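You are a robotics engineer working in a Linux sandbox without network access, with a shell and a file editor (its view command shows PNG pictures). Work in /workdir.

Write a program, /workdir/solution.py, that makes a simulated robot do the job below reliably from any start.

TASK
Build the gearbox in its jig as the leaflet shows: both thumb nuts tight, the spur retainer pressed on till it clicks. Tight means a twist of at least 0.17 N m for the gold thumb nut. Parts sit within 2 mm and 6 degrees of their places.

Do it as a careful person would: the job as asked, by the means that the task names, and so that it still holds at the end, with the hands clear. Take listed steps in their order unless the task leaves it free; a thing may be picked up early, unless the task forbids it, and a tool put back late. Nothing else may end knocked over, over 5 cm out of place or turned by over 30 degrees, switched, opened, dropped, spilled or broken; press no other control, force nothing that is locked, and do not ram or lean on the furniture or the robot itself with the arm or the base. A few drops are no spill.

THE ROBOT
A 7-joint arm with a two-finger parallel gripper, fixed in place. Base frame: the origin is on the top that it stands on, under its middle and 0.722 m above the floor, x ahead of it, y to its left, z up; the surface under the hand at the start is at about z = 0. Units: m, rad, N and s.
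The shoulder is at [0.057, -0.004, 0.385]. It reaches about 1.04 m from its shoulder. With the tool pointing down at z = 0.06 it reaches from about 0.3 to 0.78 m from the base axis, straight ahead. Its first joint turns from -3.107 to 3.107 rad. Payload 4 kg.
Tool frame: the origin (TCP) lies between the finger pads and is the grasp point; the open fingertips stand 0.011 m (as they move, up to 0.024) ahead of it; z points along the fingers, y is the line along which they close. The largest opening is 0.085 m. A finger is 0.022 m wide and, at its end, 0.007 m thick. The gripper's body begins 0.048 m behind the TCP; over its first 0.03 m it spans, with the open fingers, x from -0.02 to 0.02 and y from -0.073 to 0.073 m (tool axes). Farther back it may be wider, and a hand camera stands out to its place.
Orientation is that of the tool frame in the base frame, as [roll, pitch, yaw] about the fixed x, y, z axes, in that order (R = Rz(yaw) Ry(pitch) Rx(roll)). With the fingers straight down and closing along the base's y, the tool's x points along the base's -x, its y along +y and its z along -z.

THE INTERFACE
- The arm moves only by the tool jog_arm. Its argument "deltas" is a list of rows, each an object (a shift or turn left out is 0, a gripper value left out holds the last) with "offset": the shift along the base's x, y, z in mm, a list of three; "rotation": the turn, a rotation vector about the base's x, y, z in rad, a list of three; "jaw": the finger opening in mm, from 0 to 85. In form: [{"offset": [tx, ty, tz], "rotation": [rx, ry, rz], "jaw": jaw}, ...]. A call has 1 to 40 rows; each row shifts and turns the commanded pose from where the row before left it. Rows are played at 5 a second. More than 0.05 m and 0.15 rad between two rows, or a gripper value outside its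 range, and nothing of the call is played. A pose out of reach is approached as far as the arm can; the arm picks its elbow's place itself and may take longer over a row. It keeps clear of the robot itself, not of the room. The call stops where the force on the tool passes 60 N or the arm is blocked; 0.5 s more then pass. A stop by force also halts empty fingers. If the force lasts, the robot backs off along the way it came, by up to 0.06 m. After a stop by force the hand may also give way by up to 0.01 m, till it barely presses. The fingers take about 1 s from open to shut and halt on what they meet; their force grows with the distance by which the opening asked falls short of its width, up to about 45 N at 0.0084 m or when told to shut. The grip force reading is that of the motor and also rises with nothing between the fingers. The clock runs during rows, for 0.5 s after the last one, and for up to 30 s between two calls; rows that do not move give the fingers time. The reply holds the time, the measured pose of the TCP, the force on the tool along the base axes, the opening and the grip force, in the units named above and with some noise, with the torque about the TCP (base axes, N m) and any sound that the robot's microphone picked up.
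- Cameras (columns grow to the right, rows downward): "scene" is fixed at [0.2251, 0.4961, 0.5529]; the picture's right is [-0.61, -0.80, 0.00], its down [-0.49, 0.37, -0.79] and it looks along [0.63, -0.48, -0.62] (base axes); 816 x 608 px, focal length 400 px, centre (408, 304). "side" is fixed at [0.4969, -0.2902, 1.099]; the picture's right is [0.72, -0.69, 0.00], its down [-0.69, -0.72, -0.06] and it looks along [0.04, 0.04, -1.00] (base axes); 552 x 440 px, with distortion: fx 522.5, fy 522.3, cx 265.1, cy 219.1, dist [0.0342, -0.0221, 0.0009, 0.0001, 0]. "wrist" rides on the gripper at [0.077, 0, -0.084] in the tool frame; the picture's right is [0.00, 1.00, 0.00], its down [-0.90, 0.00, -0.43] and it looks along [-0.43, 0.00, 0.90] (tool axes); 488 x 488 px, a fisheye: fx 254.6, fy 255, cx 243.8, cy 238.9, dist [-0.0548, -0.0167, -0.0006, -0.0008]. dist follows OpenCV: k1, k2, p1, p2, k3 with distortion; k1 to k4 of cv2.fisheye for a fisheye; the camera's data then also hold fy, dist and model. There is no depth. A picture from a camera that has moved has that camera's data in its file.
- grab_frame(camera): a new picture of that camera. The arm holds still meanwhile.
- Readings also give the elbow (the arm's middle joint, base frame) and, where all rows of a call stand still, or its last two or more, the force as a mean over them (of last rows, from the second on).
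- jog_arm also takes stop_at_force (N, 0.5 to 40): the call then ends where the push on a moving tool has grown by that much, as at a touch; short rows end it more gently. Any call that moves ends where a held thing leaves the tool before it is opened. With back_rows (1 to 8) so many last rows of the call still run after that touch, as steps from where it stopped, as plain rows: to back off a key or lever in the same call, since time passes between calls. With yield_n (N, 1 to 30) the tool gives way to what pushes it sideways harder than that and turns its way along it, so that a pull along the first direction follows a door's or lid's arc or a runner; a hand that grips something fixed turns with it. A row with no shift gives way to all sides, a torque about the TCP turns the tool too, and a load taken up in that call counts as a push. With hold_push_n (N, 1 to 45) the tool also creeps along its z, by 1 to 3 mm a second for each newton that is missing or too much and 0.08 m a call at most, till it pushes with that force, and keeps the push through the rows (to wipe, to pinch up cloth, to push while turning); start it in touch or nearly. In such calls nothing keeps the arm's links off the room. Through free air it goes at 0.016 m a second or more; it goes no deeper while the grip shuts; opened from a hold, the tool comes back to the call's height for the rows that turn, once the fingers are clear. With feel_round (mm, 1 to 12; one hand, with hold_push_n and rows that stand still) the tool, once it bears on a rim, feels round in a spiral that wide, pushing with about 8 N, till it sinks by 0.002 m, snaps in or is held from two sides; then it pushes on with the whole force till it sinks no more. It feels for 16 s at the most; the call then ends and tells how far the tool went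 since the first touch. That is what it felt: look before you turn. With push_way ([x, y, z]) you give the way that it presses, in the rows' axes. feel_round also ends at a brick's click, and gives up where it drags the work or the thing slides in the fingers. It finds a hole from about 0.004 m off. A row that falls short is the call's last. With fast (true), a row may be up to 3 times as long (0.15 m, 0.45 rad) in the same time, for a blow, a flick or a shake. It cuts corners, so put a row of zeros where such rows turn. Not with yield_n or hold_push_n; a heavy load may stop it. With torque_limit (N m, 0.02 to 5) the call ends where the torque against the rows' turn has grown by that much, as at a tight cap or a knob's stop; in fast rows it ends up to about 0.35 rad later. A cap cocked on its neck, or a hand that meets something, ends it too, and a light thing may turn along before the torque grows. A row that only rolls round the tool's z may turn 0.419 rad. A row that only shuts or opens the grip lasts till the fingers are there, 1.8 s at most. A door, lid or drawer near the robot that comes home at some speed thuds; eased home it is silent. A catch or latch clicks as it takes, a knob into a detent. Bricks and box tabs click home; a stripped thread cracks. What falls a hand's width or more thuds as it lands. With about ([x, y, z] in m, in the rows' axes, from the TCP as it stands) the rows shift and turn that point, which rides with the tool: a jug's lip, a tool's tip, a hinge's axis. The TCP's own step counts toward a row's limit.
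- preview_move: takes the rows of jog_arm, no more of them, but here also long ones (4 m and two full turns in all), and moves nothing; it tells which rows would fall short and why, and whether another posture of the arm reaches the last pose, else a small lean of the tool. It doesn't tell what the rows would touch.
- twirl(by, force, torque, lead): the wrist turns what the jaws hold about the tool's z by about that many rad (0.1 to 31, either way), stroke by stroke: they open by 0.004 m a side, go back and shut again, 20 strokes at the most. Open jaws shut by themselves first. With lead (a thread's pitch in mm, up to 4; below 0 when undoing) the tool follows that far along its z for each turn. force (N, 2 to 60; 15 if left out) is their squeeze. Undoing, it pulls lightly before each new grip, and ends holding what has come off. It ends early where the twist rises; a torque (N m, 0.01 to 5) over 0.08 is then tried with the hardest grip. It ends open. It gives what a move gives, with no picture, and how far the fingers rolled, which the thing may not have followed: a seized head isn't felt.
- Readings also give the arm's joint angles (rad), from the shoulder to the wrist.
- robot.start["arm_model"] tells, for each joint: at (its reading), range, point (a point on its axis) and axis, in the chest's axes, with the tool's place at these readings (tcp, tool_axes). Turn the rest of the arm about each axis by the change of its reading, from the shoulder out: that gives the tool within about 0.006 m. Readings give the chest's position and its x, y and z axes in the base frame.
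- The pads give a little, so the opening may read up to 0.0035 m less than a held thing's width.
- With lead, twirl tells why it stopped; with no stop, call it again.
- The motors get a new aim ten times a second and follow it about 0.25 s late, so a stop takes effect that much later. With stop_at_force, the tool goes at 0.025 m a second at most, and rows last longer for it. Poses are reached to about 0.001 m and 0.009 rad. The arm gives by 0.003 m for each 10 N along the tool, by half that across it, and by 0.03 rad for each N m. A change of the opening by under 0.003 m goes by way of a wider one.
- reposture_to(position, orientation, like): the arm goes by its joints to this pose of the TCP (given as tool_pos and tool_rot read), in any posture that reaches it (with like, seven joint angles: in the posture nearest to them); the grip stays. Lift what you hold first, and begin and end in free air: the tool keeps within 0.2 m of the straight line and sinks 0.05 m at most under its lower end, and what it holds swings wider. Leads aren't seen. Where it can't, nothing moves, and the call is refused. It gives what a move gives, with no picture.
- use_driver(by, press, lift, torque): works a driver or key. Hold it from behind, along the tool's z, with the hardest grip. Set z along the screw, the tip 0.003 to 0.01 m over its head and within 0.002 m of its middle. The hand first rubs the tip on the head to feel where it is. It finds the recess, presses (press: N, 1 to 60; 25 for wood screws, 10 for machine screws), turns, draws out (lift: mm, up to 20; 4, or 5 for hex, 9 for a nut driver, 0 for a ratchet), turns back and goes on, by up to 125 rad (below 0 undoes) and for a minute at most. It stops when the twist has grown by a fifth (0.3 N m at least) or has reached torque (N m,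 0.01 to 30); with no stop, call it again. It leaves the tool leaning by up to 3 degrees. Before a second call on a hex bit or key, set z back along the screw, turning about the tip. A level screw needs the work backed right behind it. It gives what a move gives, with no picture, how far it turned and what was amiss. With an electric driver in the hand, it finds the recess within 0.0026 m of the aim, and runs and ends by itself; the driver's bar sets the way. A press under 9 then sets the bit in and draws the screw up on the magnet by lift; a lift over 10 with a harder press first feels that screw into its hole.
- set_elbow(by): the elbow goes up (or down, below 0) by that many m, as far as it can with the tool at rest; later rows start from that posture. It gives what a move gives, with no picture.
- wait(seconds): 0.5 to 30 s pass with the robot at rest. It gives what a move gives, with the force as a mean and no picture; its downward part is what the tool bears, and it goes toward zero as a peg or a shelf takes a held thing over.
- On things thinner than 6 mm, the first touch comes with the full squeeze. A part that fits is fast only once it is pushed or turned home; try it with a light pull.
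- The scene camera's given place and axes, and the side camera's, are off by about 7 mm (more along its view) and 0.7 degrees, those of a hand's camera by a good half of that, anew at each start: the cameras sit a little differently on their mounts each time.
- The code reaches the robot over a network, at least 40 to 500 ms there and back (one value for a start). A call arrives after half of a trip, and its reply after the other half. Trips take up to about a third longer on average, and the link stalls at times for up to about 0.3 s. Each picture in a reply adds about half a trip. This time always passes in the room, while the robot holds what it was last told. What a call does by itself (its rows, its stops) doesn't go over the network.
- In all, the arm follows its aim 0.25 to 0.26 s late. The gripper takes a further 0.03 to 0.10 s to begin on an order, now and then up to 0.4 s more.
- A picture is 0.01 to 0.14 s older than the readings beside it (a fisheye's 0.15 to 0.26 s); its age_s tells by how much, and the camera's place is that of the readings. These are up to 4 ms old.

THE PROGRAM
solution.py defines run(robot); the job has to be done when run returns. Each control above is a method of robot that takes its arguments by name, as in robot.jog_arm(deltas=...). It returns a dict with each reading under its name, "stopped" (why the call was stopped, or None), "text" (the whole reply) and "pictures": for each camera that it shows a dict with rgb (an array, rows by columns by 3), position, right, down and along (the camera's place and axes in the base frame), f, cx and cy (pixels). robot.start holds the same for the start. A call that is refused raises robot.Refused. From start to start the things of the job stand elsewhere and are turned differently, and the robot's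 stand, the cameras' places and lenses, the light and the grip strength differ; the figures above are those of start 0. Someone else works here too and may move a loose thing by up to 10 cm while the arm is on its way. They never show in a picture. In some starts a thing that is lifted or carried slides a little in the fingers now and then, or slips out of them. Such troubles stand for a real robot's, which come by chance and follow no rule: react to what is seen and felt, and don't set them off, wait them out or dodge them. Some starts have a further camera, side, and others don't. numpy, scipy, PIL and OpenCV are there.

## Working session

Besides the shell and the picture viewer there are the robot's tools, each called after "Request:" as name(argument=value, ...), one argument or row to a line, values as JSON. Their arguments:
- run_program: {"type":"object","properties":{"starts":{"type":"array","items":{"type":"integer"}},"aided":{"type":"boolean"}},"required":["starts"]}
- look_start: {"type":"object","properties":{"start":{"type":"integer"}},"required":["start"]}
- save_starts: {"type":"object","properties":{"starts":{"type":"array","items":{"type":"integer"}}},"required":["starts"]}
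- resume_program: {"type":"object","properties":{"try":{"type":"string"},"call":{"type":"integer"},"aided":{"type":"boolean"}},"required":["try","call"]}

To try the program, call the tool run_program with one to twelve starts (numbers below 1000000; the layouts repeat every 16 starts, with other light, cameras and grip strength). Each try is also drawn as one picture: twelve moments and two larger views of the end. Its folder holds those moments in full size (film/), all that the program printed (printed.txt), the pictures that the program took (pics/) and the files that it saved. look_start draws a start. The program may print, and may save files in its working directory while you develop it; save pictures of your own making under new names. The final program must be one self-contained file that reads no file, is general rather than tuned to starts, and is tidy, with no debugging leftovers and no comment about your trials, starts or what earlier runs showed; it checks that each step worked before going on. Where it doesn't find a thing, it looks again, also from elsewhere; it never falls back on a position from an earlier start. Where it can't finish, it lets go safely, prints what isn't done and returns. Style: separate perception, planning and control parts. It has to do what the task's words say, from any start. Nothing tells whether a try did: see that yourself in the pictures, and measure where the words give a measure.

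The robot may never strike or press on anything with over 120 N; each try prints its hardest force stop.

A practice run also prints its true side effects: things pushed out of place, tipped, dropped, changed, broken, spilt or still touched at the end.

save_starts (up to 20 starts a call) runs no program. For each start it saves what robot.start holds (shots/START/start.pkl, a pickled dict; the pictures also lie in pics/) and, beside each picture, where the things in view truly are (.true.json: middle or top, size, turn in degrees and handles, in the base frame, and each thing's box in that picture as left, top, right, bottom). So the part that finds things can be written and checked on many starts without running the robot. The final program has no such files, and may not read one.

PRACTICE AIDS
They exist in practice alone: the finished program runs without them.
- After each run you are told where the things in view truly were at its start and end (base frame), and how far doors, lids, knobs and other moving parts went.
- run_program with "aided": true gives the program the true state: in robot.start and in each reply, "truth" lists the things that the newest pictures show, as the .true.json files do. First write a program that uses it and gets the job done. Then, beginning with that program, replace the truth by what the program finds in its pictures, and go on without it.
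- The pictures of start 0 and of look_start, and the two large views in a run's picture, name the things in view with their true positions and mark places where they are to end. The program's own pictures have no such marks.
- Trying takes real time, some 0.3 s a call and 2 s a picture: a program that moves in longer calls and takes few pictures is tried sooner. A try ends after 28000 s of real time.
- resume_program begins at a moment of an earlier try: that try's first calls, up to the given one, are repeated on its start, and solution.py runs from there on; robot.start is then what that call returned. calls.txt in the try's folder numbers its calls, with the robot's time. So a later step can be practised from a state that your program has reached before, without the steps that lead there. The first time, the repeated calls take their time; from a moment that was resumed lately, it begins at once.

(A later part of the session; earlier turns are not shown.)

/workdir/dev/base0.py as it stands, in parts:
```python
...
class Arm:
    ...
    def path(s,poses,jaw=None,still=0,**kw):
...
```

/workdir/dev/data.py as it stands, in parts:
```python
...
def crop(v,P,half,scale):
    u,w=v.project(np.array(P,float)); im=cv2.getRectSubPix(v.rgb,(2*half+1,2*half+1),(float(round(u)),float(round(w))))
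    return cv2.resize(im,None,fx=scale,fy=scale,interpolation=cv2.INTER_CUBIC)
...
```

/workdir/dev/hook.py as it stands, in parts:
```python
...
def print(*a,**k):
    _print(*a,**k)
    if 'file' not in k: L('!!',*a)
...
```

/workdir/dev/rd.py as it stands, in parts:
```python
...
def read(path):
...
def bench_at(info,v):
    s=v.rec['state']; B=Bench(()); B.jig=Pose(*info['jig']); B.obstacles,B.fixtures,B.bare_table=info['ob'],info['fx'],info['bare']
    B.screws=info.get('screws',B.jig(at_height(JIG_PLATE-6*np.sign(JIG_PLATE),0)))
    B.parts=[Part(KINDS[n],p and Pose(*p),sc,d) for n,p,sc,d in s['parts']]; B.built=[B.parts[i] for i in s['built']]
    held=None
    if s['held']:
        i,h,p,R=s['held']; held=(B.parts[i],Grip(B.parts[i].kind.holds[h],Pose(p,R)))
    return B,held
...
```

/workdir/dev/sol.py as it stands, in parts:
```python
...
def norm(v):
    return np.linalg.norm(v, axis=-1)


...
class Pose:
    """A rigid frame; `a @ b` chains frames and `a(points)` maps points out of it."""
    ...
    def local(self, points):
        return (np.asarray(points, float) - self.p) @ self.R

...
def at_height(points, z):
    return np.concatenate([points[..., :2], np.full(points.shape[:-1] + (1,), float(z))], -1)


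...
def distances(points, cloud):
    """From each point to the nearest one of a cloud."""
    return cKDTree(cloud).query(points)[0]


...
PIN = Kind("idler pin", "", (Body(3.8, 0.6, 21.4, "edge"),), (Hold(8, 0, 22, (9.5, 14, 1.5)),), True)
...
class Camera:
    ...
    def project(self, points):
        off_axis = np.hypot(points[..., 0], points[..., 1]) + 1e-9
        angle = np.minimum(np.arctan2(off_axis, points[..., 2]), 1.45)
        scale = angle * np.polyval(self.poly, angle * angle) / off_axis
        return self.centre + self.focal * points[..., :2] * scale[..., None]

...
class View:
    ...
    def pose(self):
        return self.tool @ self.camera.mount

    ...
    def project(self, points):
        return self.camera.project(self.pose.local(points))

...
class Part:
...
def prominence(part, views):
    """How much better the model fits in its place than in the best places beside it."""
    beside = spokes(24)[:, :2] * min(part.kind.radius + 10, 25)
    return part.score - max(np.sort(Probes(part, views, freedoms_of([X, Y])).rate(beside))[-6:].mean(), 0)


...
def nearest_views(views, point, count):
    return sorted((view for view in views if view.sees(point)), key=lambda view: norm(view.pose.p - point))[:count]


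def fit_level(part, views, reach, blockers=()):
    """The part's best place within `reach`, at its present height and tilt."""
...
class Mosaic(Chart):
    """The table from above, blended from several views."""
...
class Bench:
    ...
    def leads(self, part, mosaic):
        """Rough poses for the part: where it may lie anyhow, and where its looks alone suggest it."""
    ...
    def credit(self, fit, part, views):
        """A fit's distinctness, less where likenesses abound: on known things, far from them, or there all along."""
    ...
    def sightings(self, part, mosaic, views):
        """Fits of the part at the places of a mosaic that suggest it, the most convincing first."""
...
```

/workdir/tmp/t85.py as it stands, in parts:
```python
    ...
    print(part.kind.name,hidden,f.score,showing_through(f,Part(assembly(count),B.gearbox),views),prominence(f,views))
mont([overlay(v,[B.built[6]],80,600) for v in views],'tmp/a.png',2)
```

```bash
cd /workdir && grep -h -A1 "\->-3.0[67]" runs/028_*/log.txt | cut -c1-200; cat > tmp/t90.py <<'E'
import sys; sys.path.insert(0,'dev')
from rd import *
info,V=read('runs/028_start113')
ims=[]
print([(v.n,v.tag[:14]) for v in V[:20]])
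for n in (27,28,29,49,50,75,76,77):
    v=V[n]
    im=v.rgb.copy(); P=[-131,255,4] if n<60 else [141,494,11]
    cv2.circle(im,tuple(map(int,v.project(np.array(P,float)))),28,(0,255,0),1)
    im=cv2.resize(im,(400,400))
    cv2.putText(im,'#%d %s'%(n,v.tag[:20]),(4,14),0,.5,(255,0,0),1)
    ims.append(im)
row=[]
for v in V[:19]:
    u=v.project(np.array([141,494,11.]))
    if norm(u-244)<235: 
        im=cv2.resize(crop(v,[141,494,11],24,4),(100,100)); cv2.putText(im,'#%d'%v.n,(2,10),0,.35,(255,0,0),1); row.append(im)
row=(row+[np.zeros((100,100,3),np.uint8)]*16)[:16]
cv2.imwrite('tmp/a.png',np.vstack([np.hstack(ims[i:i+4]) for i in (0,4)]+[np.hstack(row)])[...,::-1])
E
python tmp/t90.py; cat src/g_survey.py
```

```text
 847.2   >> twirl fingers rolled: 10.472 / strokes: 6 F [-0.3, -0.2, 0.7] q7 -2.63->-3.07 moved [-1.1  1.1 -1.7] None
 909.8   >> twirl fingers rolled: 0.506 / strokes: 2 / stopped: the twist at the wrist rose to the torque asked for F [-0.9, -0.4, -0.5] q7 -2.76->-1.03 moved [-0.1 -0.2 -0.4] the twist at the wrist r
--
1145.5   >> twirl fingers rolled: 10.472 / strokes: 6 F [-0.6, -0.5, -0.2] q7 -2.76->-3.06 moved [-0.1 -0.1 -1.2] None
1210.3   >> twirl fingers rolled: 0.367 / strokes: 2 / stopped: the twist at the wrist rose to the torque asked for F [-0.2, 0.1, 0.1] q7 -2.78->-0.53 moved [ 0.4 -0.8  0.3] the twist at the wrist ros
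[(0, 'find_jig<map_b'), (1, 'map_heights<ma'), (2, 'map_heights<ma'), (3, 'map_heights<ma'), (4, 'map_heights<ma'), (5, 'map_heights<ma'), (6, 'map_heights<ma'), (7, 'map_heights<ma'), (8, 'map_heights<ma'), (9, 'map_heights<ma'), (10, 'map_heights<ma'), (11, 'map_heights<ma'), (12, 'map_heights<ma'), (13, 'calibrate<map_'), (14, 'calibrate<map_'), (15, 'calibrate<map_'), (16, 'calibrate<map_'), (17, 'calibrate<map_'), (18, 'calibrate<map_'), (19, 'inspect<search')]
# ======================================================================================
# Perception: finding things on the table
# ======================================================================================

FAINT, LIKELY, PLAIN, CERTAIN = 0.18, 0.27, 0.33, 0.4      # scores of a fit


def stereo_points(first, second):
    """Points of the room that can be matched between two pictures a small sideways step apart."""
    strength = abs(np.gradient(blur(first.shade, 1.0), axis=1)) * cv2.erode(first.clear, np.ones((15, 15)))
    row, column = np.nonzero((strength == ndimage.maximum_filter(strength, 5)) & (strength > 0.025))
    pixels = np.c_[column, row][::len(row) // 1500 + 1]
    rays, nearness = first.camera.rays(pixels) @ first.pose.R.T, np.linspace(1 / 3000, 1 / 90, 140)
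    window = np.stack(np.meshgrid(np.arange(-6, 7, 1.5), np.arange(-4, 5, 2)), -1).reshape(-1, 2)
    shades = {view: blur(view.shade, 0.6) for view in (first, second)}

    def patches(view, centres):
        values = sample(shades[view], centres[:, None] + window)
        return unit(values - values.mean(1, keepdims=True))

    wanted = patches(first, pixels)
    likes = np.stack([(wanted * patches(second, second.project(first.pose.p + rays / near))).sum(1)
                      for near in nearness], 1)
    best = np.clip(likes.argmax(1), 1, len(nearness) - 2)
    before, peak, after = (likes[np.arange(len(best)), best + step] for step in (-1, 0, 1))
    rival = np.where(abs(np.arange(len(nearness)) - best[:, None]) > 4, likes, -1).max(1)
    exact = best + 0.5 * (after - before) / (2 * peak - before - after + 1e-9)
    points = first.pose.p + rays / np.interp(exact, np.arange(len(nearness)), nearness)[:, None]
    return points[(peak > 0.88) & (1 - rival > 2.5 * (1 - peak) + 0.02) & second.sees(points)]


def find_sheet(points):
    """The largest steep flat sheet among points, as a cloud from the table up, or None."""
    if len(points) < 30:
        return None
    a, b, c = points[np.random.default_rng(0).integers(len(points), size=(3, 1500))]
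    normals = unit(np.cross(b - a, c - a))
    votes = (abs(points @ normals.T - (a * normals).sum(1)) < 6) & (abs(abs(normals[:, 2]) - 0.45) < 0.3)
    best = votes.sum(0).argmax()
    members, across = points[votes[:, best]], unit(np.cross(UP, normals[best]))
    members = members[np.argsort(members @ across)]
    members = max(np.split(members, np.flatnonzero(np.diff(members @ across) > 70) + 1), key=len)
    if len(members) < 30 or np.ptp(members[:, 2]) < 70:
        return None
    normal = np.linalg.svd(members - members.mean(0), full_matrices=False)[2][-1]
    across = unit(np.cross(UP, normal))
    sheet = Pose(members.mean(0) + 5 * UP, np.c_[across, np.cross(normal, across), normal])
    ends = np.sort(sheet.local(members)[:, 0])[[1, -2]]
    ends += np.clip(LEAFLET_WIDTH - np.ptp(ends), 3, 30) * np.array([-1, 1])
    slope = (np.array([0, CEILING]) - sheet.p[2]) / sheet.R[2, 1]
    grid = np.stack(np.meshgrid(np.linspace(*ends, 40), np.linspace(*slope, 36)), -1).reshape(-1, 2)
    return sheet(at_height(grid, 0))


def find_obstacles(pairs):
    """A cloud on the leaflets and on whatever else stands taller than the parts."""
    def tall(points):
        return points[(points[:, 2] > 72) & (points[:, 2] < CEILING) & (norm(points - SHOULDER) < 1250)
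                      & (distances(points, ROBOT_STAND) > 50)]

    groups, clouds = [tall(stereo_points(*pair)) for pair in pairs], []
    while (sheet := find_sheet(joined(groups))) is not None:
        clouds.append(sheet)
        groups = [points[distances(points, sheet) > 50] for points in groups]
    seen_twice = joined(a[distances(a, b) < 20] for a, b in itertools.permutations(groups, 2))
    for top in np.unique(np.round(seen_twice / 12) * 12, axis=0):
        clouds.append(cylinder_points(12, 0, top[2] + 18, 12) + at_height(top, 0))
    return joined(clouds)


def table_pixels(view, obstacles):
    """1 where a view shows neither the hand nor an obstacle, fading toward them."""
    mask = np.uint8(view.clear)
    for pixel, distance in zip(view.project(obstacles).astype(int).tolist(), norm(obstacles - view.pose.p)):
        cv2.circle(mask, pixel, int(8 * view.camera.focal[0] / distance) + 1, 0, -1)
    return ramp(cv2.distanceTransform(mask, cv2.DIST_L2, 3), 1, 25)


class Mosaic(Chart):
    """The table from above, blended from several views."""

    LEVEL = 10.0

    def __init__(self, views, obstacles, centre, half):
        super().__init__(centre, half, 2.0)
        total, weights = 0.0, 1e-9
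        for view in views:
            pixels = self.pixels(view, self.LEVEL)
            weight = sample(table_pixels(view, joined([obstacles, ROBOT_STAND])), pixels)
            weight *= (300 / norm(at_height(self.xy, 0) - view.pose.p)) ** 3
            shade = sample(view.shade, pixels)
            layers = np.dstack([sample(view.balanced, pixels) - 1, self.slopes(view, self.LEVEL),
                                shade - blur(shade, 12 / self.cell)])
            total, weights = total + np.float32(layers * weight[..., None]), weights + np.float32(weight)
        tint, self.edges, self.detail = np.split(total / weights[..., None], [3, 5], -1)
        self.image, self.seen = tint + 1, weights > 0.02

    def blobs(self, colour, radius):
        """For each cell, how much it is the middle of a patch of that colour and size."""
        layer = likeness(self.image, colour)
        return blur(layer, 0.7 * radius / self.cell) - 1.6 * blur(layer, 1.6 * radius / self.cell) - 0.005

    @cached_property
    def specks(self):
        """For each cell, how much it is the middle of a small dark spot."""
        (yy, xy), (_, xx) = map(np.gradient, np.gradient(blur(self.detail, 3.5 / self.cell)))
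        return ((xx + yy) / 2 - 0.7 * np.hypot((xx - yy) / 2, xy)) / self.cell ** 2 - 0.0004

    def vacancy(self, cloud):
        """True on the cells that a cloud leaves free."""
        return cv2.morphologyEx(self.marks(cloud), cv2.MORPH_CLOSE, np.ones((5, 5))) == 0

    def lone_specks(self, vacant):
        """Like specks, but faint on the rims of what is known, and none amid strong colours."""
        vacant = vacant & (blur(np.ptp(self.image, axis=-1), 4 / self.cell) < 0.25)
        return self.specks * vacant * (0.3 + ramp(blur(np.float32(vacant & self.seen), 8 / self.cell), 0.7, 1))

    def strays(self, vacant):
        """Poses at the plainest spots on the open table, whatever their colour."""
        light = ramp(blur(self.image.min(-1), 25 / self.cell), 0.65, 0.9)
        return self.peaks(self.lone_specks(vacant) * light, count=8, apart=12)

    def candidates(self, kind, vacant):
        """Rough poses where a part of this kind might be, the likeliest first."""
        if kind.is_round and kind.colour:
            return self.peaks(self.blobs(kind.colour, kind.radius) * vacant, count=8, apart=max(kind.radius, 10))
        if kind.is_round:
            return self.peaks(self.lone_specks(vacant), count=80, apart=9)
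        edges = self.edges
        if kind.colour:
            edges = -np.stack(np.gradient(blur(likeness(self.image, kind.colour), 3 / self.cell))[::-1], -1)
        score, yaws = self.match(edges * ndimage.minimum_filter(vacant, 5)[..., None], OUTLINE,
                                 np.radians(np.arange(0, 360, 5)))
        return self.peaks(score * vacant, yaws, count=4, apart=40)


def find_rack(mosaic, views, jig):
    """The pose of the low plate with three bosses that stands near the jig, or None."""
    score, yaws = mosaic.match(mosaic.edges, RACK_PLATE, np.radians(np.arange(0, 180, 3)))
    score *= polygon_distance(jig.local(at_height(mosaic.xy, 0)), JIG_PLATE) > 20
    racks = [(FAINT, None)]
    for plate, way in itertools.product(mosaic.peaks(score, yaws, count=4, apart=50), (1, -1)):
        if witnesses := nearest_views(views, plate.p, 3):
            bosses = [fit_level(Part(RACK_BOSS, Pose(p)), witnesses, 10) for p in plate(way * RACK_BOSSES)]
            near, far = sorted((boss.pose.p - bosses[1].pose.p for boss in bosses[::2]), key=norm)
            racks.append((np.mean([prominence(boss, witnesses) for boss in bosses]),
                          level_pose(*bosses[1].pose.p, bearing_of(near - far)) @ Pose(-RACK_BOSSES[1])))
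    return max(racks, key=lambda rack: rack[0])[1]


def find_bare_table(mosaic, things):
    """Points of plain table within the ring of the things that stand on it."""
    plain = mosaic.seen & (abs(mosaic.image - 1) < 0.35).all(-1) & (abs(mosaic.detail[..., 0]) < 0.15)
    points = mosaic.xy[::6, ::6][ndimage.minimum_filter(plain, 25)[::6, ::6]]
    return at_height(points[polygon_distance(points, things[ConvexHull(things[:, :2]).vertices, :2]) < -25], 0)


class Bench:
    """All that is known about the table."""

    def __init__(self, kinds):
        self.jig = self.gearbox = None
        self.fixtures = self.screws = self.obstacles = self.bare_table = joined([])
        self.parts = [Part(kind) for kind in kinds]
        self.built = []
        self.first_views = []           # from before anything was touched

    def add_fixture(self, pose, plate, cloud):
        self.fixtures = joined([self.fixtures, pose(cloud)])
        self.screws = joined([self.screws, pose(at_height(plate - 6 * np.sign(plate), 0))])

    def others(self, part=None):
        return [other for other in self.parts if other is not part and other.pose is not None]

    def neighbours(self, part, place):
        return [other for other in self.others(part) if norm(other.middle - place) < other.kind.radius + 70]

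    def cloud(self, without=None):
        return joined([self.fixtures, self.obstacles, *(other.cloud for other in self.others(without))])

    def place_of(self, step):
        return self.gearbox @ level_pose(step.x, 0, step.z)

    def fit_gearbox(self, count, views):
        """Measures the gearbox, with so many parts in it, within its play in the jig; False if it isn't there."""
        fit = fit_level(Part(assembly(count), self.jig), views, 3)
        if fit.score > LIKELY:
            self.gearbox = fit.pose
            for part, step in zip(self.built, STEPS):
                part.pose = self.place_of(step)
        return fit.score > LIKELY

    def fit_place(self, step, views):
        """A step's place, centred on the parts that are already on its station."""
        whole, stack = (Part(assembly(len(self.built), station), self.gearbox) for station in (None, step.x))
        if stack.kind.bodies:
            stack = refine(stack, views, 0.5 * freedoms_of([X, Y]), [whole])
        return self.place_of(step).shifted(stack.pose.p - whole.pose.p)

    def level_at(self, place):
        """The height of the table or, if it stands there, the jig."""
        return JIG_HEIGHT * (polygon_distance(self.jig.local(place), JIG_PLATE) < 0)

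    def levels_under(self, part, place):
        """Heights at which the part may have come to rest near a place."""
        cloud = self.cloud(part)
        gaps = norm((cloud - place)[:, :2])
        tops = [cloud[gaps < reach, 2].max(initial=0) for reach in (4, part.kind.radius)]
        return sorted({0, *np.round(tops), *[JIG_HEIGHT] * bool(max(tops) > JIG_HEIGHT)})

    def allows(self, fit, part):
        """Whether a fit of the part keeps out of the other things, isn't merely their likeness and wouldn't topple."""
        kind, points, cloud, level = part.kind, fit.cloud, self.cloud(part), self.level_at(fit.middle)
        core, foot = points + 0.25 * (fit.middle - points), points[:, 2].min()
        beside = cloud[(cloud[:, 2] > foot + 2.5) & (norm(cloud - fit.middle) < 100)]
        alike = [other for other in self.others(part) if other.kind is kind or kind.colour not in HUES]
        if fit.pose.tilt < 0.1:
            on_case = bool(self.built) and polygon_distance(self.jig.local(fit.middle), OUTLINE) < -3
            steady = foot < level + CASE_TOP * on_case + 2 or kind.height < 1.7 * kind.radius
        else:
            steady = any(abs(fit.pose.tilt - tilt) < 0.1 for tilt in kind.rests) or distances(points, beside).min() < 5
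        return (steady and fit.middle[2] > level and np.mean(distances(core, beside) < 3.5) < 0.3
                and all(np.mean(other.hides(core - 8 * UP * (other not in self.built), fit.middle + 1000 * UP)) < 0.5
                        for other in alike))

    def likeliest(self, fits, part):
        """The best fit that the other things allow; if there is none, one with a score of 0."""
        ranked = sorted(fits, key=lambda fit: -fit.score)
        return next((fit for fit in ranked if self.allows(fit, part)), Part(part.kind, ranked[0].pose))

    def best_fit(self, part, guess, views, reach):
        """The part's best pose near a guess, standing or not."""
        kind, place = part.kind, guess.middle
        blockers = self.neighbours(part, place)
        levels = self.levels_under(part, place) if part.disturbed else [0]
        fits = [fit_level(Part(kind, level_pose(*place[:2], z, guess.pose.yaw)), views, reach, blockers)
                for z in levels]
        if guess.pose.tilt > 0.05:
            unchanged = fit_level(guess, views, reach, blockers)
            fits.append(Part(kind, unchanged.pose, unchanged.score * (1.12 if guess.pose.tilt > 1 else 0.96)))
        if not kind.is_round:
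            fits.append(fit_askew(best_of(fits), views, blockers))
        elif len(fits) > 1 or part.disturbed or len(kind.rests) > 1 or prominence(fits[0], views) < PLAIN:
            fits += [fit for z in levels for fit in fit_tipped(kind, at_height(place, z), views, reach + 4, blockers)]
        fit = self.likeliest(fits, part)
        return either_way_up(fit, views) if kind is COVER and part.handled else fit

    def fit_on_station(self, part, pose, count, views):
        """A fit of the part as it follows on so many others in the gearbox; a score of 0 if it is just these."""
        fit = refine(Part(part.kind, pose), views, 0.5 * level_freedoms(part.kind), self.neighbours(part, pose.p))
        mere_shadow = part.kind.colour == "black" and prominence(fit, views) < 0.1
        if mere_shadow or count and showing_through(fit, Part(assembly(count), self.gearbox), views) > fit.score:
            fit.score = 0.0
        return fit

    def fits_in_place(self, part, near, views):
        """Fits of the part on the station that is next to be filled, if that is near."""
        step = STEPS[len(self.built)]
        place = self.place_of(step)
        if part.kind is not step.kind or not part.disturbed or norm((place.p - near)[:2]) > 25:
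            return []
        return [self.fit_on_station(part, place.shifted(rise * UP), len(self.built), views)
                for rise in np.arange(0, step.entry + 1, 3)]

    def is_buried(self):
        """Whether the loose cover lies on the gearbox."""
        return any(polygon_distance(self.jig.local(part.cloud), OUTLINE).min() < 0
                   for part in self.others() if part.kind is COVER and part not in self.built)

    def review_built(self, views):
        """Counts the parts as loose again from the first one on that is gone from its station."""
        for count in range(len(self.built) - 1, 0, -1):
            part = self.built[count]
            hidden = any(other.score and other.hides(part.middle[None], part.middle + 1000 * UP)
                         for other in self.others(part) if other not in self.built[:count])
            if not (hidden or part.kind is NUT or self.fit_on_station(part, part.pose, count, views).score > LIKELY):
                part.score = 0.0
                del self.built[count:]

    def leads(self, part, mosaic):
        """Rough poses for the part: where it may lie anyhow, and where its looks alone suggest it."""
        kind, vacant = part.kind, mosaic.vacancy(self.cloud(part))
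        strays = mosaic.strays(vacant) if kind.is_round and (part.disturbed or not kind.colour) else []
        if part.disturbed:
            loose = [other.cloud for other in self.others(part) if other not in self.built]
            vacant = mosaic.vacancy(joined([self.obstacles, *loose]))
        if part.disturbed and kind is PIN:      # no mosaic shows it on the jig, grey on grey
            places = np.mgrid[-100:101:20, -38:39:19, -JIG_HEIGHT:0:JIG_HEIGHT].reshape(3, -1).T
            strays += map(Pose, self.jig(places[polygon_distance(places, OUTLINE) > -7]))
        return strays, mosaic.candidates(kind, vacant)

    def distinctness(self, fit, views):
        """A fit's prominence, less at the screws in the plates' corners, which look like the pin."""
        return prominence(fit, views) - 0.13 * (fit.kind is PIN and distances(fit.middle[:2], self.screws[:, :2]) < 14)

    def credit(self, fit, part, views):
        """A fit's distinctness, less where likenesses abound: on known things, far from them, or there all along."""
        credit = self.distinctness(fit, views)
        if part.kind.colour in HUES:
            return credit
        if part.handled and (earlier := nearest_views(self.first_views, fit.middle, 3)):
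            credit -= max(prominence(refine(fit, earlier, 0.7 * freedoms_of([X, Y])), earlier), 0)
        gap = norm(joined([self.fixtures, *(other.cloud for other in self.others(part))]) - fit.middle).min()
        return credit * np.interp(gap, [6, 15, 90, 250], [0.75, 1, 1, 0.5])

    def sightings(self, part, mosaic, views):
        """Fits of the part at the places of a mosaic that suggest it, the most convincing first."""
        kind, (strays, candidates), found = part.kind, self.leads(part, mosaic), []
        for rank, pose in enumerate(strays + candidates, -len(strays)):
            witnesses = nearest_views(views, pose.p, 3)
            if not witnesses:
                continue
            levels = self.levels_under(part, pose.p) if part.disturbed else [0]
            fits = [fit_level(Part(kind, pose.shifted(z * UP)), witnesses, 11 + kind.radius / 10) for z in levels]
            fit, place = best_of(fits), at_height(pose.p, self.level_at(pose.p))
            may_lie = rank < 0 or rank < 32 and fit.score > 0.12 and (kind.colour or part.disturbed)
            if may_lie and prominence(fit, witnesses) < PLAIN:
                fits += fit_tipped(kind, place, witnesses, 11) if kind.is_round else [fit_askew(fit, witnesses)]
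            if (fit := self.likeliest(fits, part)).score:
                found.append(Part(kind, fit.pose, self.credit(fit, part, witnesses)))
        return sorted((fit for fit in found if fit.score > 0.08), key=lambda fit: -fit.score)
```

View /workdir/tmp/a.png

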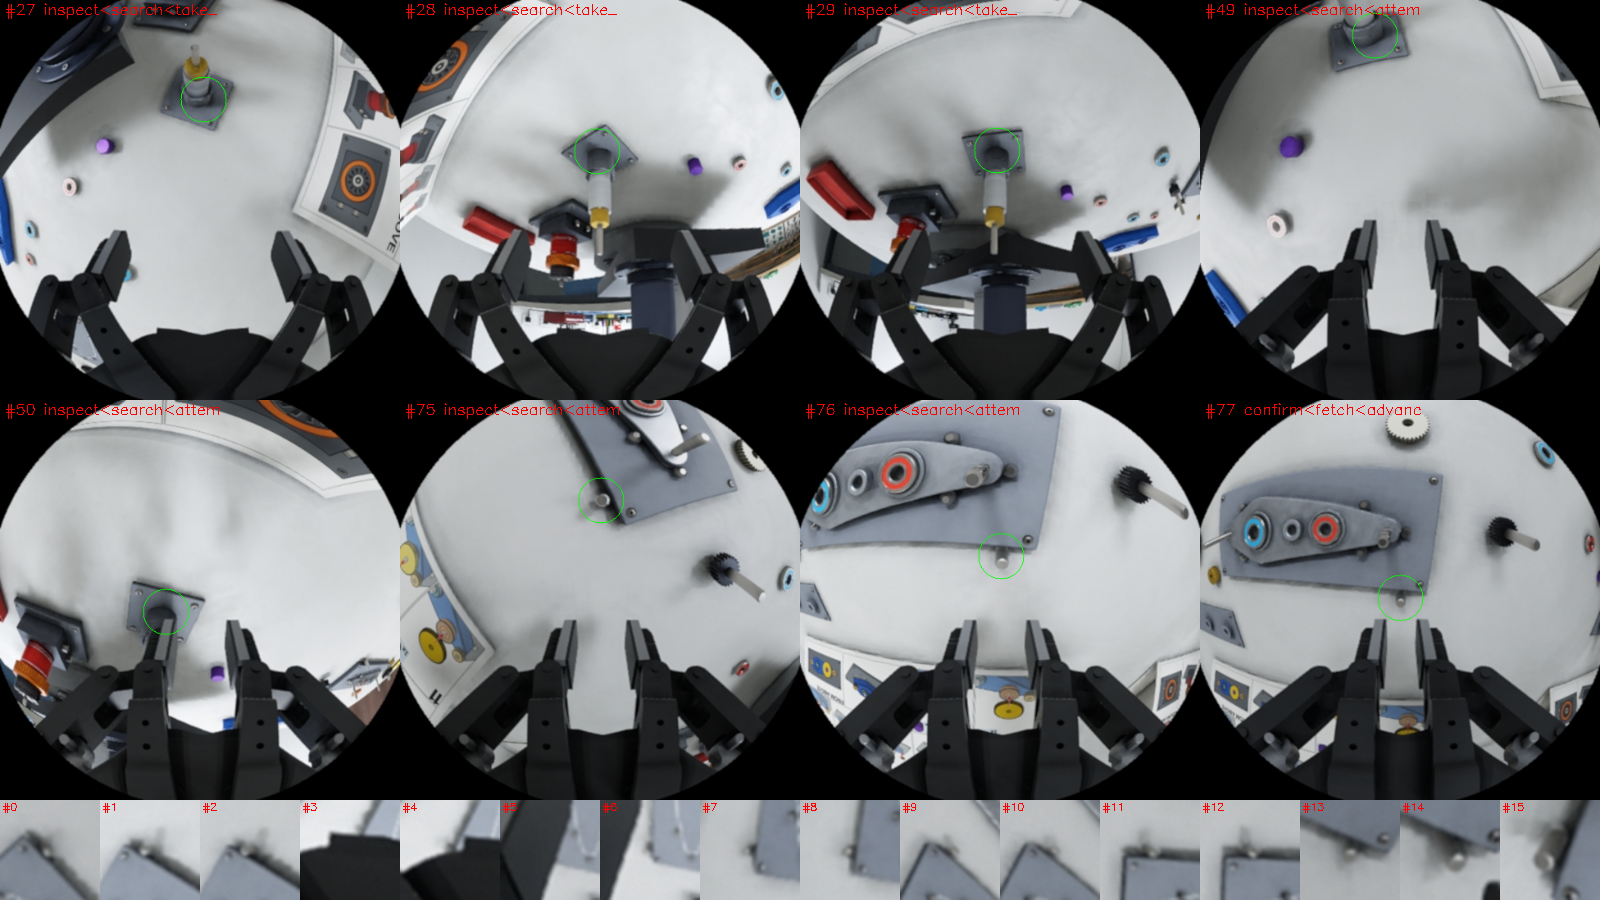

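```bash
cd /workdir && cat tmp/t56.py; ls -d runs/*_start{1,17,33,49,65,81,97,113} 2>/dev/null; cat > tmp/t93.py <<'E'
import sys; sys.path.insert(0,'dev')
from rd import *
for run in sys.argv[1:]:
    info,V=read('runs/'+run)
    ov=[v for v in V if v.tag.startswith('map_heights<map_bench')][::2]+[v for v in V if v.tag.startswith('calibrate')]
    v=[v for v in V if v.tag.startswith('confirm')][0]
    B,_=bench_at(info,v); B.gearbox=B.jig; B.first_views=ov
    pin=[p for p in B.parts if p.kind is PIN][0]; pin.pose=None
    T=[np.array(t['centre'])*1000 for w in V[:30] for t in w.rec['truth'] if t['name']=='idler pin'][0]
    m=Mosaic(ov,B.obstacles,B.jig.p,540)
    s,c=B.leads(pin,m)
    print(run,'true',T,'local',B.jig.local(T),'screw',distances(T[:2],B.screws[:,:2]),'stray rank',[i for i,p in enumerate(s) if norm((p.p-T)[:2])<12],'cand',[(i,norm((p.p-T)[:2]).round()) for i,p in enumerate(c) if norm((p.p-T)[:2])<14])
    W=nearest_views(ov,T,3); f=fit_level(Part(PIN,Pose(at_height(T,0))),W,11); print('  direct',f.middle-T,f.score,prominence(f,W),B.credit(f,pin,W),[w.n for w in W])
    for f in B.sightings(pin,m,ov)[:8]: print('  ',f.middle,round(f.score,2),round(np.degrees(f.pose.tilt)),'TRUE' if norm(f.middle-T)<5 else '', 'obst',distances(f.middle,B.obstacles).round())
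E
python tmp/t93.py 028_start113 025_start97 023_start81
```

```text
# survey test over logged runs: python3 tmp/t56.py half
import sys; sys.path.insert(0,'/workdir/dev')
from rd import *
import sol
cv2.setNumThreads(1)
R=sorted(glob.glob('runs/01[2456789]_start*')+glob.glob('runs/02*_start*'),reverse=True)
if len(sys.argv)>2: R=[r for r in R if any(r.startswith('runs/'+a) for a in sys.argv[2:])]
for r in R[int(sys.argv[1])::2]:
    info,V=read(r); jig=Pose(*info['jig']); t0=time.time()
    nc=max(v.n for v in V if v.tag.startswith('calib')); S=[v for v in V[:nc] if v.tag.startswith(('stereo','map_h'))][::2]+[v for v in V if v.tag.startswith('calib')]
    TT=[t for v in S for t in v.rec['truth'] or []]
    if not TT: continue
    B=Bench((COVER,SPUR,SLIPPER,BLUE_BEARING,BLUE_BEARING,RED_BEARING,RED_BEARING,RETAINER,NUT,NUT,DIFF,SHAFT,CASE,IDLER,PIN))
    B.jig=B.gearbox=jig; B.obstacles=info["ob"]; M=Mosaic(S,B.obstacles,jig.p,540); rack=find_rack(M,S,jig); B.add_fixture(jig,JIG_PLATE,JIG_CLOUD); rack and B.add_fixture(rack,RACK_PLATE,RACK_CLOUD); o=[]
    for part in B.parts:
        kind=part.kind; T=[np.array(t['centre'])*1000 for t in TT if t['name']==kind.name] or [np.zeros(3)]
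        F=B.sightings(part,M,S); ok=[min(norm((f.pose(kind.height/2*UP)-c)[:2]) for c in T)<12 for f in F]
        if F: part.pose=F[0].pose
        if not F or not ok[0] or F[0].score<.27 or any(f.score>F[0].score-.1 for f,k in zip(F,ok) if not k):
            o.append(kind.name.split()[-2][:3]+kind.name.split()[-1][:2]+' '+' '.join('%d%s%s'%(f.score*100,'t' if f.pose.tilt>.01 else '','' if k else 'x') for f,k in zip(F[:3],ok)))
    print(r[5:],'rack',rack and (jig.local(rack.p)[:2].round(),round(np.degrees(wrap(rack.yaw-jig.yaw)))),'|'.join(o),'%.0fs'%(time.time()-t0),flush=True)
runs/002_start1
runs/011_start1
runs/014_start1
runs/016_start33
runs/018_start65
runs/023_start81
runs/025_start97
runs/028_start113
028_start113 true [141. 494.  11.] local [-92.04  54.32  -1.  ] screw 18.58399672599093 stray rank [] cand [(36, np.float64(4.0))]
  direct [ 0.51 -0.23  0.  ] 0.57779741285152 0.24794468089708172 0.19411280213694115 [15, 17, 14]Traceback (most recent call last):
  File "/workdir/tmp/t93.py", line 14, in <module>
    for f in B.sightings(pin,m,ov)[:8]: print('  ',f.middle,round(f.score,2),round(np.degrees(f.pose.tilt)),'TRUE' if norm(f.middle-T)<5 else '', 'obst',distances(f.middle,B.obstacles).round())
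                                                                                                                                                         ^^^^^^^^^^^^^^^^^^^^^^^^^^^^^^^^^^^^^
AttributeError: 'float' object has no attribute 'round'
```

```bash
cd /workdir && sed -i "s/distances(f.middle,B.obstacles).round()/round(distances(f.middle,B.obstacles))/" tmp/t93.py && (python tmp/t93.py 028_start113 025_start97 > tmp/o1 & python tmp/t93.py 023_start81 018_start65 >tmp/o2; wait; cat tmp/o1 tmp/o2); grep -n "def prominence" -A14 src/e_fit.py; sed -n '/^class Space/,$p' src/m_plan.py
```

```text
028_start113 true [141. 494.  11.] local [-92.04  54.32  -1.  ] screw 18.58399672599093 stray rank [] cand [(36, np.float64(4.0))]
  direct [ 0.51 -0.23  0.  ] 0.57779741285152 0.24794468089708172 0.19411280213694115 [15, 17, 14]
   [-127.25  256.71   11.  ] 0.2 0  obst 175
   [141.47 493.78  11.  ] 0.19 0 TRUE obst 146
   [-145.68  244.17   11.  ] 0.19 0  obst 178
   [-126.45  286.7    11.  ] 0.18 0  obst 149
   [-158.45  255.59   11.  ] 0.14 0  obst 162
   [221.11 345.12  11.  ] 0.13 0  obst 304
   [221.11 345.12  11.  ] 0.13 0  obst 304
   [-121.13  235.5    11.  ] 0.12 0  obst 196
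025_start97 true [141. 494.  11.] local [-91.9   54.63  -1.  ] screw 18.90632668881293 stray rank [] cand [(13, np.float64(4.0)), (22, np.float64(11.0))]
  direct [ 1.07 -0.18  0.  ] 0.5528833852043492 0.22498948570127758 0.17494249248684418 [13, 15, 12]
   [142.04 493.8   11.  ] 0.17 0 TRUE obst 144
   [142.05 493.82  11.  ] 0.17 0 TRUE obst 144
   [-192.76  248.46   11.  ] 0.14 0  obst 331
   [-136.74  261.76   11.  ] 0.14 0  obst 293
   [221.88 345.13  11.  ] 0.13 0  obst 303
   [221.88 345.13  11.  ] 0.13 0  obst 303
   [-121.51  281.38   11.  ] 0.12 0  obst 269
   [343.34 971.07   3.8 ] 0.12 90  obst 121
023_start81 true [141. 494.  11.] local [-91.86  54.44  -1.  ] screw 18.79415482345533 stray rank [] cand [(36, np.float64(4.0))]
  direct [ 0.5  -0.22  0.  ] 0.638078934653208 0.2635426212413462 0.20680872247107324 [15, 17, 14]
   [227.24 159.77  13.5 ] 0.22 52  obst 359
   [141.49 493.78  11.  ] 0.21 0 TRUE obst 145
   [-131.21  280.51    3.8 ] 0.19 90  obst 17
   [-127.05  285.39   11.  ] 0.18 0  obst 22
   [369.   787.93  11.  ] 0.15 0  obst 118
   [399.64 897.38  11.  ] 0.12 0  obst 137
   [ 94.5  352.73  11.  ] 0.11 0  obst 214
   [ 94.5  352.73  11.  ] 0.11 0  obst 214
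018_start65 true [141. 494.  11.] local [-92.06  54.26  -1.  ] screw 18.529074928055916 stray rank [] cand [(44, np.float64(9.0)), (46, np.float64(7.0))]
  direct [0.84 0.1  0.  ] 0.5810896790235978 0.25159205067465445 0.19568704606505502 [13, 15, 12]
   [141.84 494.09  11.  ] 0.2 0 TRUE obst 142
   [141.86 494.09  11.  ] 0.2 0 TRUE obst 142
   [-146.31  267.84   11.  ] 0.13 0  obst 300
   [347.47 967.78   3.8 ] 0.1 90  obst 134
   [-145.77  244.85   11.  ] 0.1 0  obst 321
   [525.12 778.53   3.8 ] 0.1 90  obst 261
   [-140.85  249.76   11.  ] 0.1 0  obst 314
   [-128.59  286.14   11.  ] 0.09 0  obst 276
145:def prominence(part, views):
146-    """How much better the model fits in its place than in the best places beside it."""
147-    beside = spokes(24)[:, :2] * min(part.kind.radius + 10, 25)
148-    return part.score - max(np.sort(Probes(part, views, freedoms_of([X, Y])).rate(beside))[-6:].mean(), 0)
149-
150-
151-def showing_through(part, below, views):
152-    """How well those edges of a thing below the part show that it ought to hide."""
153-    bare, covered = (Probes(below, views, freedoms_of([X]), blockers=blockers) for blockers in ([], [part]))
154-    hidden = bare.rate([[0]]) * bare.total - covered.rate([[0]]) * covered.total
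155-    return hidden[0] / max(bare.total - covered.total, 5)
156-
157-
158-def nearest_views(views, point, count):
159-    return sorted((view for view in views if view.sees(point)), key=lambda view: norm(view.pose.p - point))[:count]
class Space:
    """What the hand must keep clear of: all below a floor, a cloud on the things, and poses that failed."""

    def __init__(self, cloud, floor=0.0, shunned=()):
        self.floor, self.shunned = floor, shunned
        self.points = joined([ROBOT_STAND, ROBOT_MARGIN, cloud]).astype(np.float32)
        self.tall = cloud[cloud[:, 2] > 80]

    def effort(self, tool):
        """The strain of reaching a pose; infinite where the arm can't or shouldn't."""
        joints = posture(tool)
        if joints is None or any(tool.is_near(other, 60, 0.25) for other in self.shunned):
            return np.inf
        elbow = SHOULDER + rot(joints[0] * UP) @ rot(joints[1] * Y) @ UP * UPPER_ARM
        return strain(joints) if self.forearm_room(tool, elbow) > 15 else np.inf

    def gaps(self, tool, boxes, within=30.0):
        """Each box's distance from the things, counted up to `within`."""
        points = tool.local(self.points)
        near = ((points > boxes.min((0, 1)) - within) & (points < boxes.max((0, 1)) + within)).all(1)
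        return np.minimum(box_gaps(points[near].astype(np.float32), boxes.astype(np.float32)), within)

    def room(self, tool, boxes):
        """The hand's distance from the things, or half that from the floor."""
        return min(self.gaps(tool, boxes).min(), (lowest(tool, boxes).min() - self.floor) / 2)

    def forearm_room(self, tool, elbow):
        return segment_gap(self.tall, tool.p - HAND * tool.axis, elbow) - 55


def stopovers(tool):
    """Poses higher up, more upright or nearer the robot by way of which a pose may be left or reached."""
    out, upright = at_height(tool.p - SHOULDER, 0), attitude(bearing_of(np.cross(UP, tool.R[:, 1])))
    righting = rotvec(upright @ tool.R.T)
    changes = [(rise, 0 * UP) for rise in (30, 70, 130, 220)] + [(100, -0.6 * UP), (100, 0.6 * UP)]
    if norm(righting) > 0.5:
        changes += [(rise, share * righting) for rise, share in ((60, 0.25), (150, 0.5), (240, 0.75))]
    return ([tool.shifted(-90 * tool.axis)] + [tool.turned(turn, tool.p).shifted(rise * UP) for rise, turn in changes]
            + [Pose(at_height(SHOULDER + unit(out) * reach, z), upright)
               for reach, z in ((np.clip(norm(out), 330, 600), 170), (400, 330))])


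def plan_route(linkage, space, joints, start, goal, boxes, margin=14.0):
    """The shortest chain of joint moves to the goal that keep clear and near their straight lines, or None."""
    margins = [min(margin, space.room(end, boxes) - 3) for end in (start, goal)]
    between = (joints[0] + posture(goal)[0]) / 2
    midway = Pose(at_height(SHOULDER + 400 * rot(between * UP) @ X, 330), attitude(between))
    poses = [start, goal] + [pose for pose in [*stopovers(start), midway, *stopovers(goal)[::-1]]
                             if space.effort(pose) < np.inf and space.room(pose, boxes) >= margin]
    angles = [joints] + [posture(pose) for pose in poses[1:]]

    @cache
    def is_clear(a, b):
        need = min([margins[end] for end in (a, b) if end < 2], default=margin)
        sweep, ends = abs(angles[b] - angles[a]) @ [800, 600, 300, 500, 200, 300, 100], (poses[a].p, poses[b].p)
        places = map(linkage.place, np.linspace(angles[a], angles[b], int(sweep / 30) + 3)[1:-1])
        return all(tool.p[2] > np.minimum(*ends)[2] - 35 and segment_gap(tool.p[None], *ends) < 180
                   and space.room(tool, boxes) >= max(need, 1.0) and space.forearm_room(tool, elbow) > 10
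                   for tool, elbow in places)

    @cache
    def length(a, b):
        return norm(poses[a].p - poses[b].p) + 60 * abs(angles[a] - angles[b]).max() + 40

    chains = [list(zip((0, *via), (*via, 1))) for count in range(4)
              for via in itertools.combinations(range(2, len(poses)), count)]
    for moves in sorted(chains, key=lambda moves: sum(length(*move) for move in moves)):
        if all(is_clear(*move) for move in moves):
            return [poses[end] for _, end in moves]
    return None


def cheapest(options, penalty):
    """The least of (cost, option) once `penalty(option)` is added to each cost."""
    least, best = np.inf, None
    for cost, option in sorted(options, key=lambda entry: entry[0]):
        if cost >= least:
            break
        cost += penalty(option)
        if cost < least:
            least, best = cost, option
    return least, best


def view_penalty(space, tool, target):
    effort = space.effort(tool)
    if effort == np.inf or space.room(tool, hand_boxes(OPEN, 20)) < 12:
        return np.inf
    return effort + 3 * (segment_gap(joined([space.tall, ROBOT_STAND]), tool(NOMINAL_MOUNT.p), target) < 15)


def plan_view(space, target, distance, roll, side, slant, taken):
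    """A clear tool pose whose camera sees the target slanting from a side, and not as the views `taken` do."""
    known = [unit(target - view.pose.p) for view in taken]
    wish = np.cos(slant) * UP + np.sin(slant) * rot(side * UP) @ X
    outward = bearing_of(target - SHOULDER)
    options = []
    for turn, lean in itertools.product(np.radians(np.arange(-150, 151, 30)), np.radians(np.arange(-45, 76, 15))):
        axes = attitude(outward + turn, lean)
        for off, stretch in itertools.product(np.radians([-30, -15, 0, 15]), (1.0, 1.25, 1.6)):
            ray = axes @ [np.sin(off), 0, np.cos(off)]
            cost = (4 * norm(ray + wish) + 0.7 * abs(lean) + abs(off + 0.26) + 3 * (stretch - 1)
                    + 0.25 * abs(turn - roll) + 10 * sum(max(0.45 - norm(ray - other), 0) for other in known))
            options.append((cost, Pose(target - ray * distance * stretch - axes @ NOMINAL_MOUNT.p, axes)))
    return cheapest(options, lambda tool: view_penalty(space, tool, target))[1]
```

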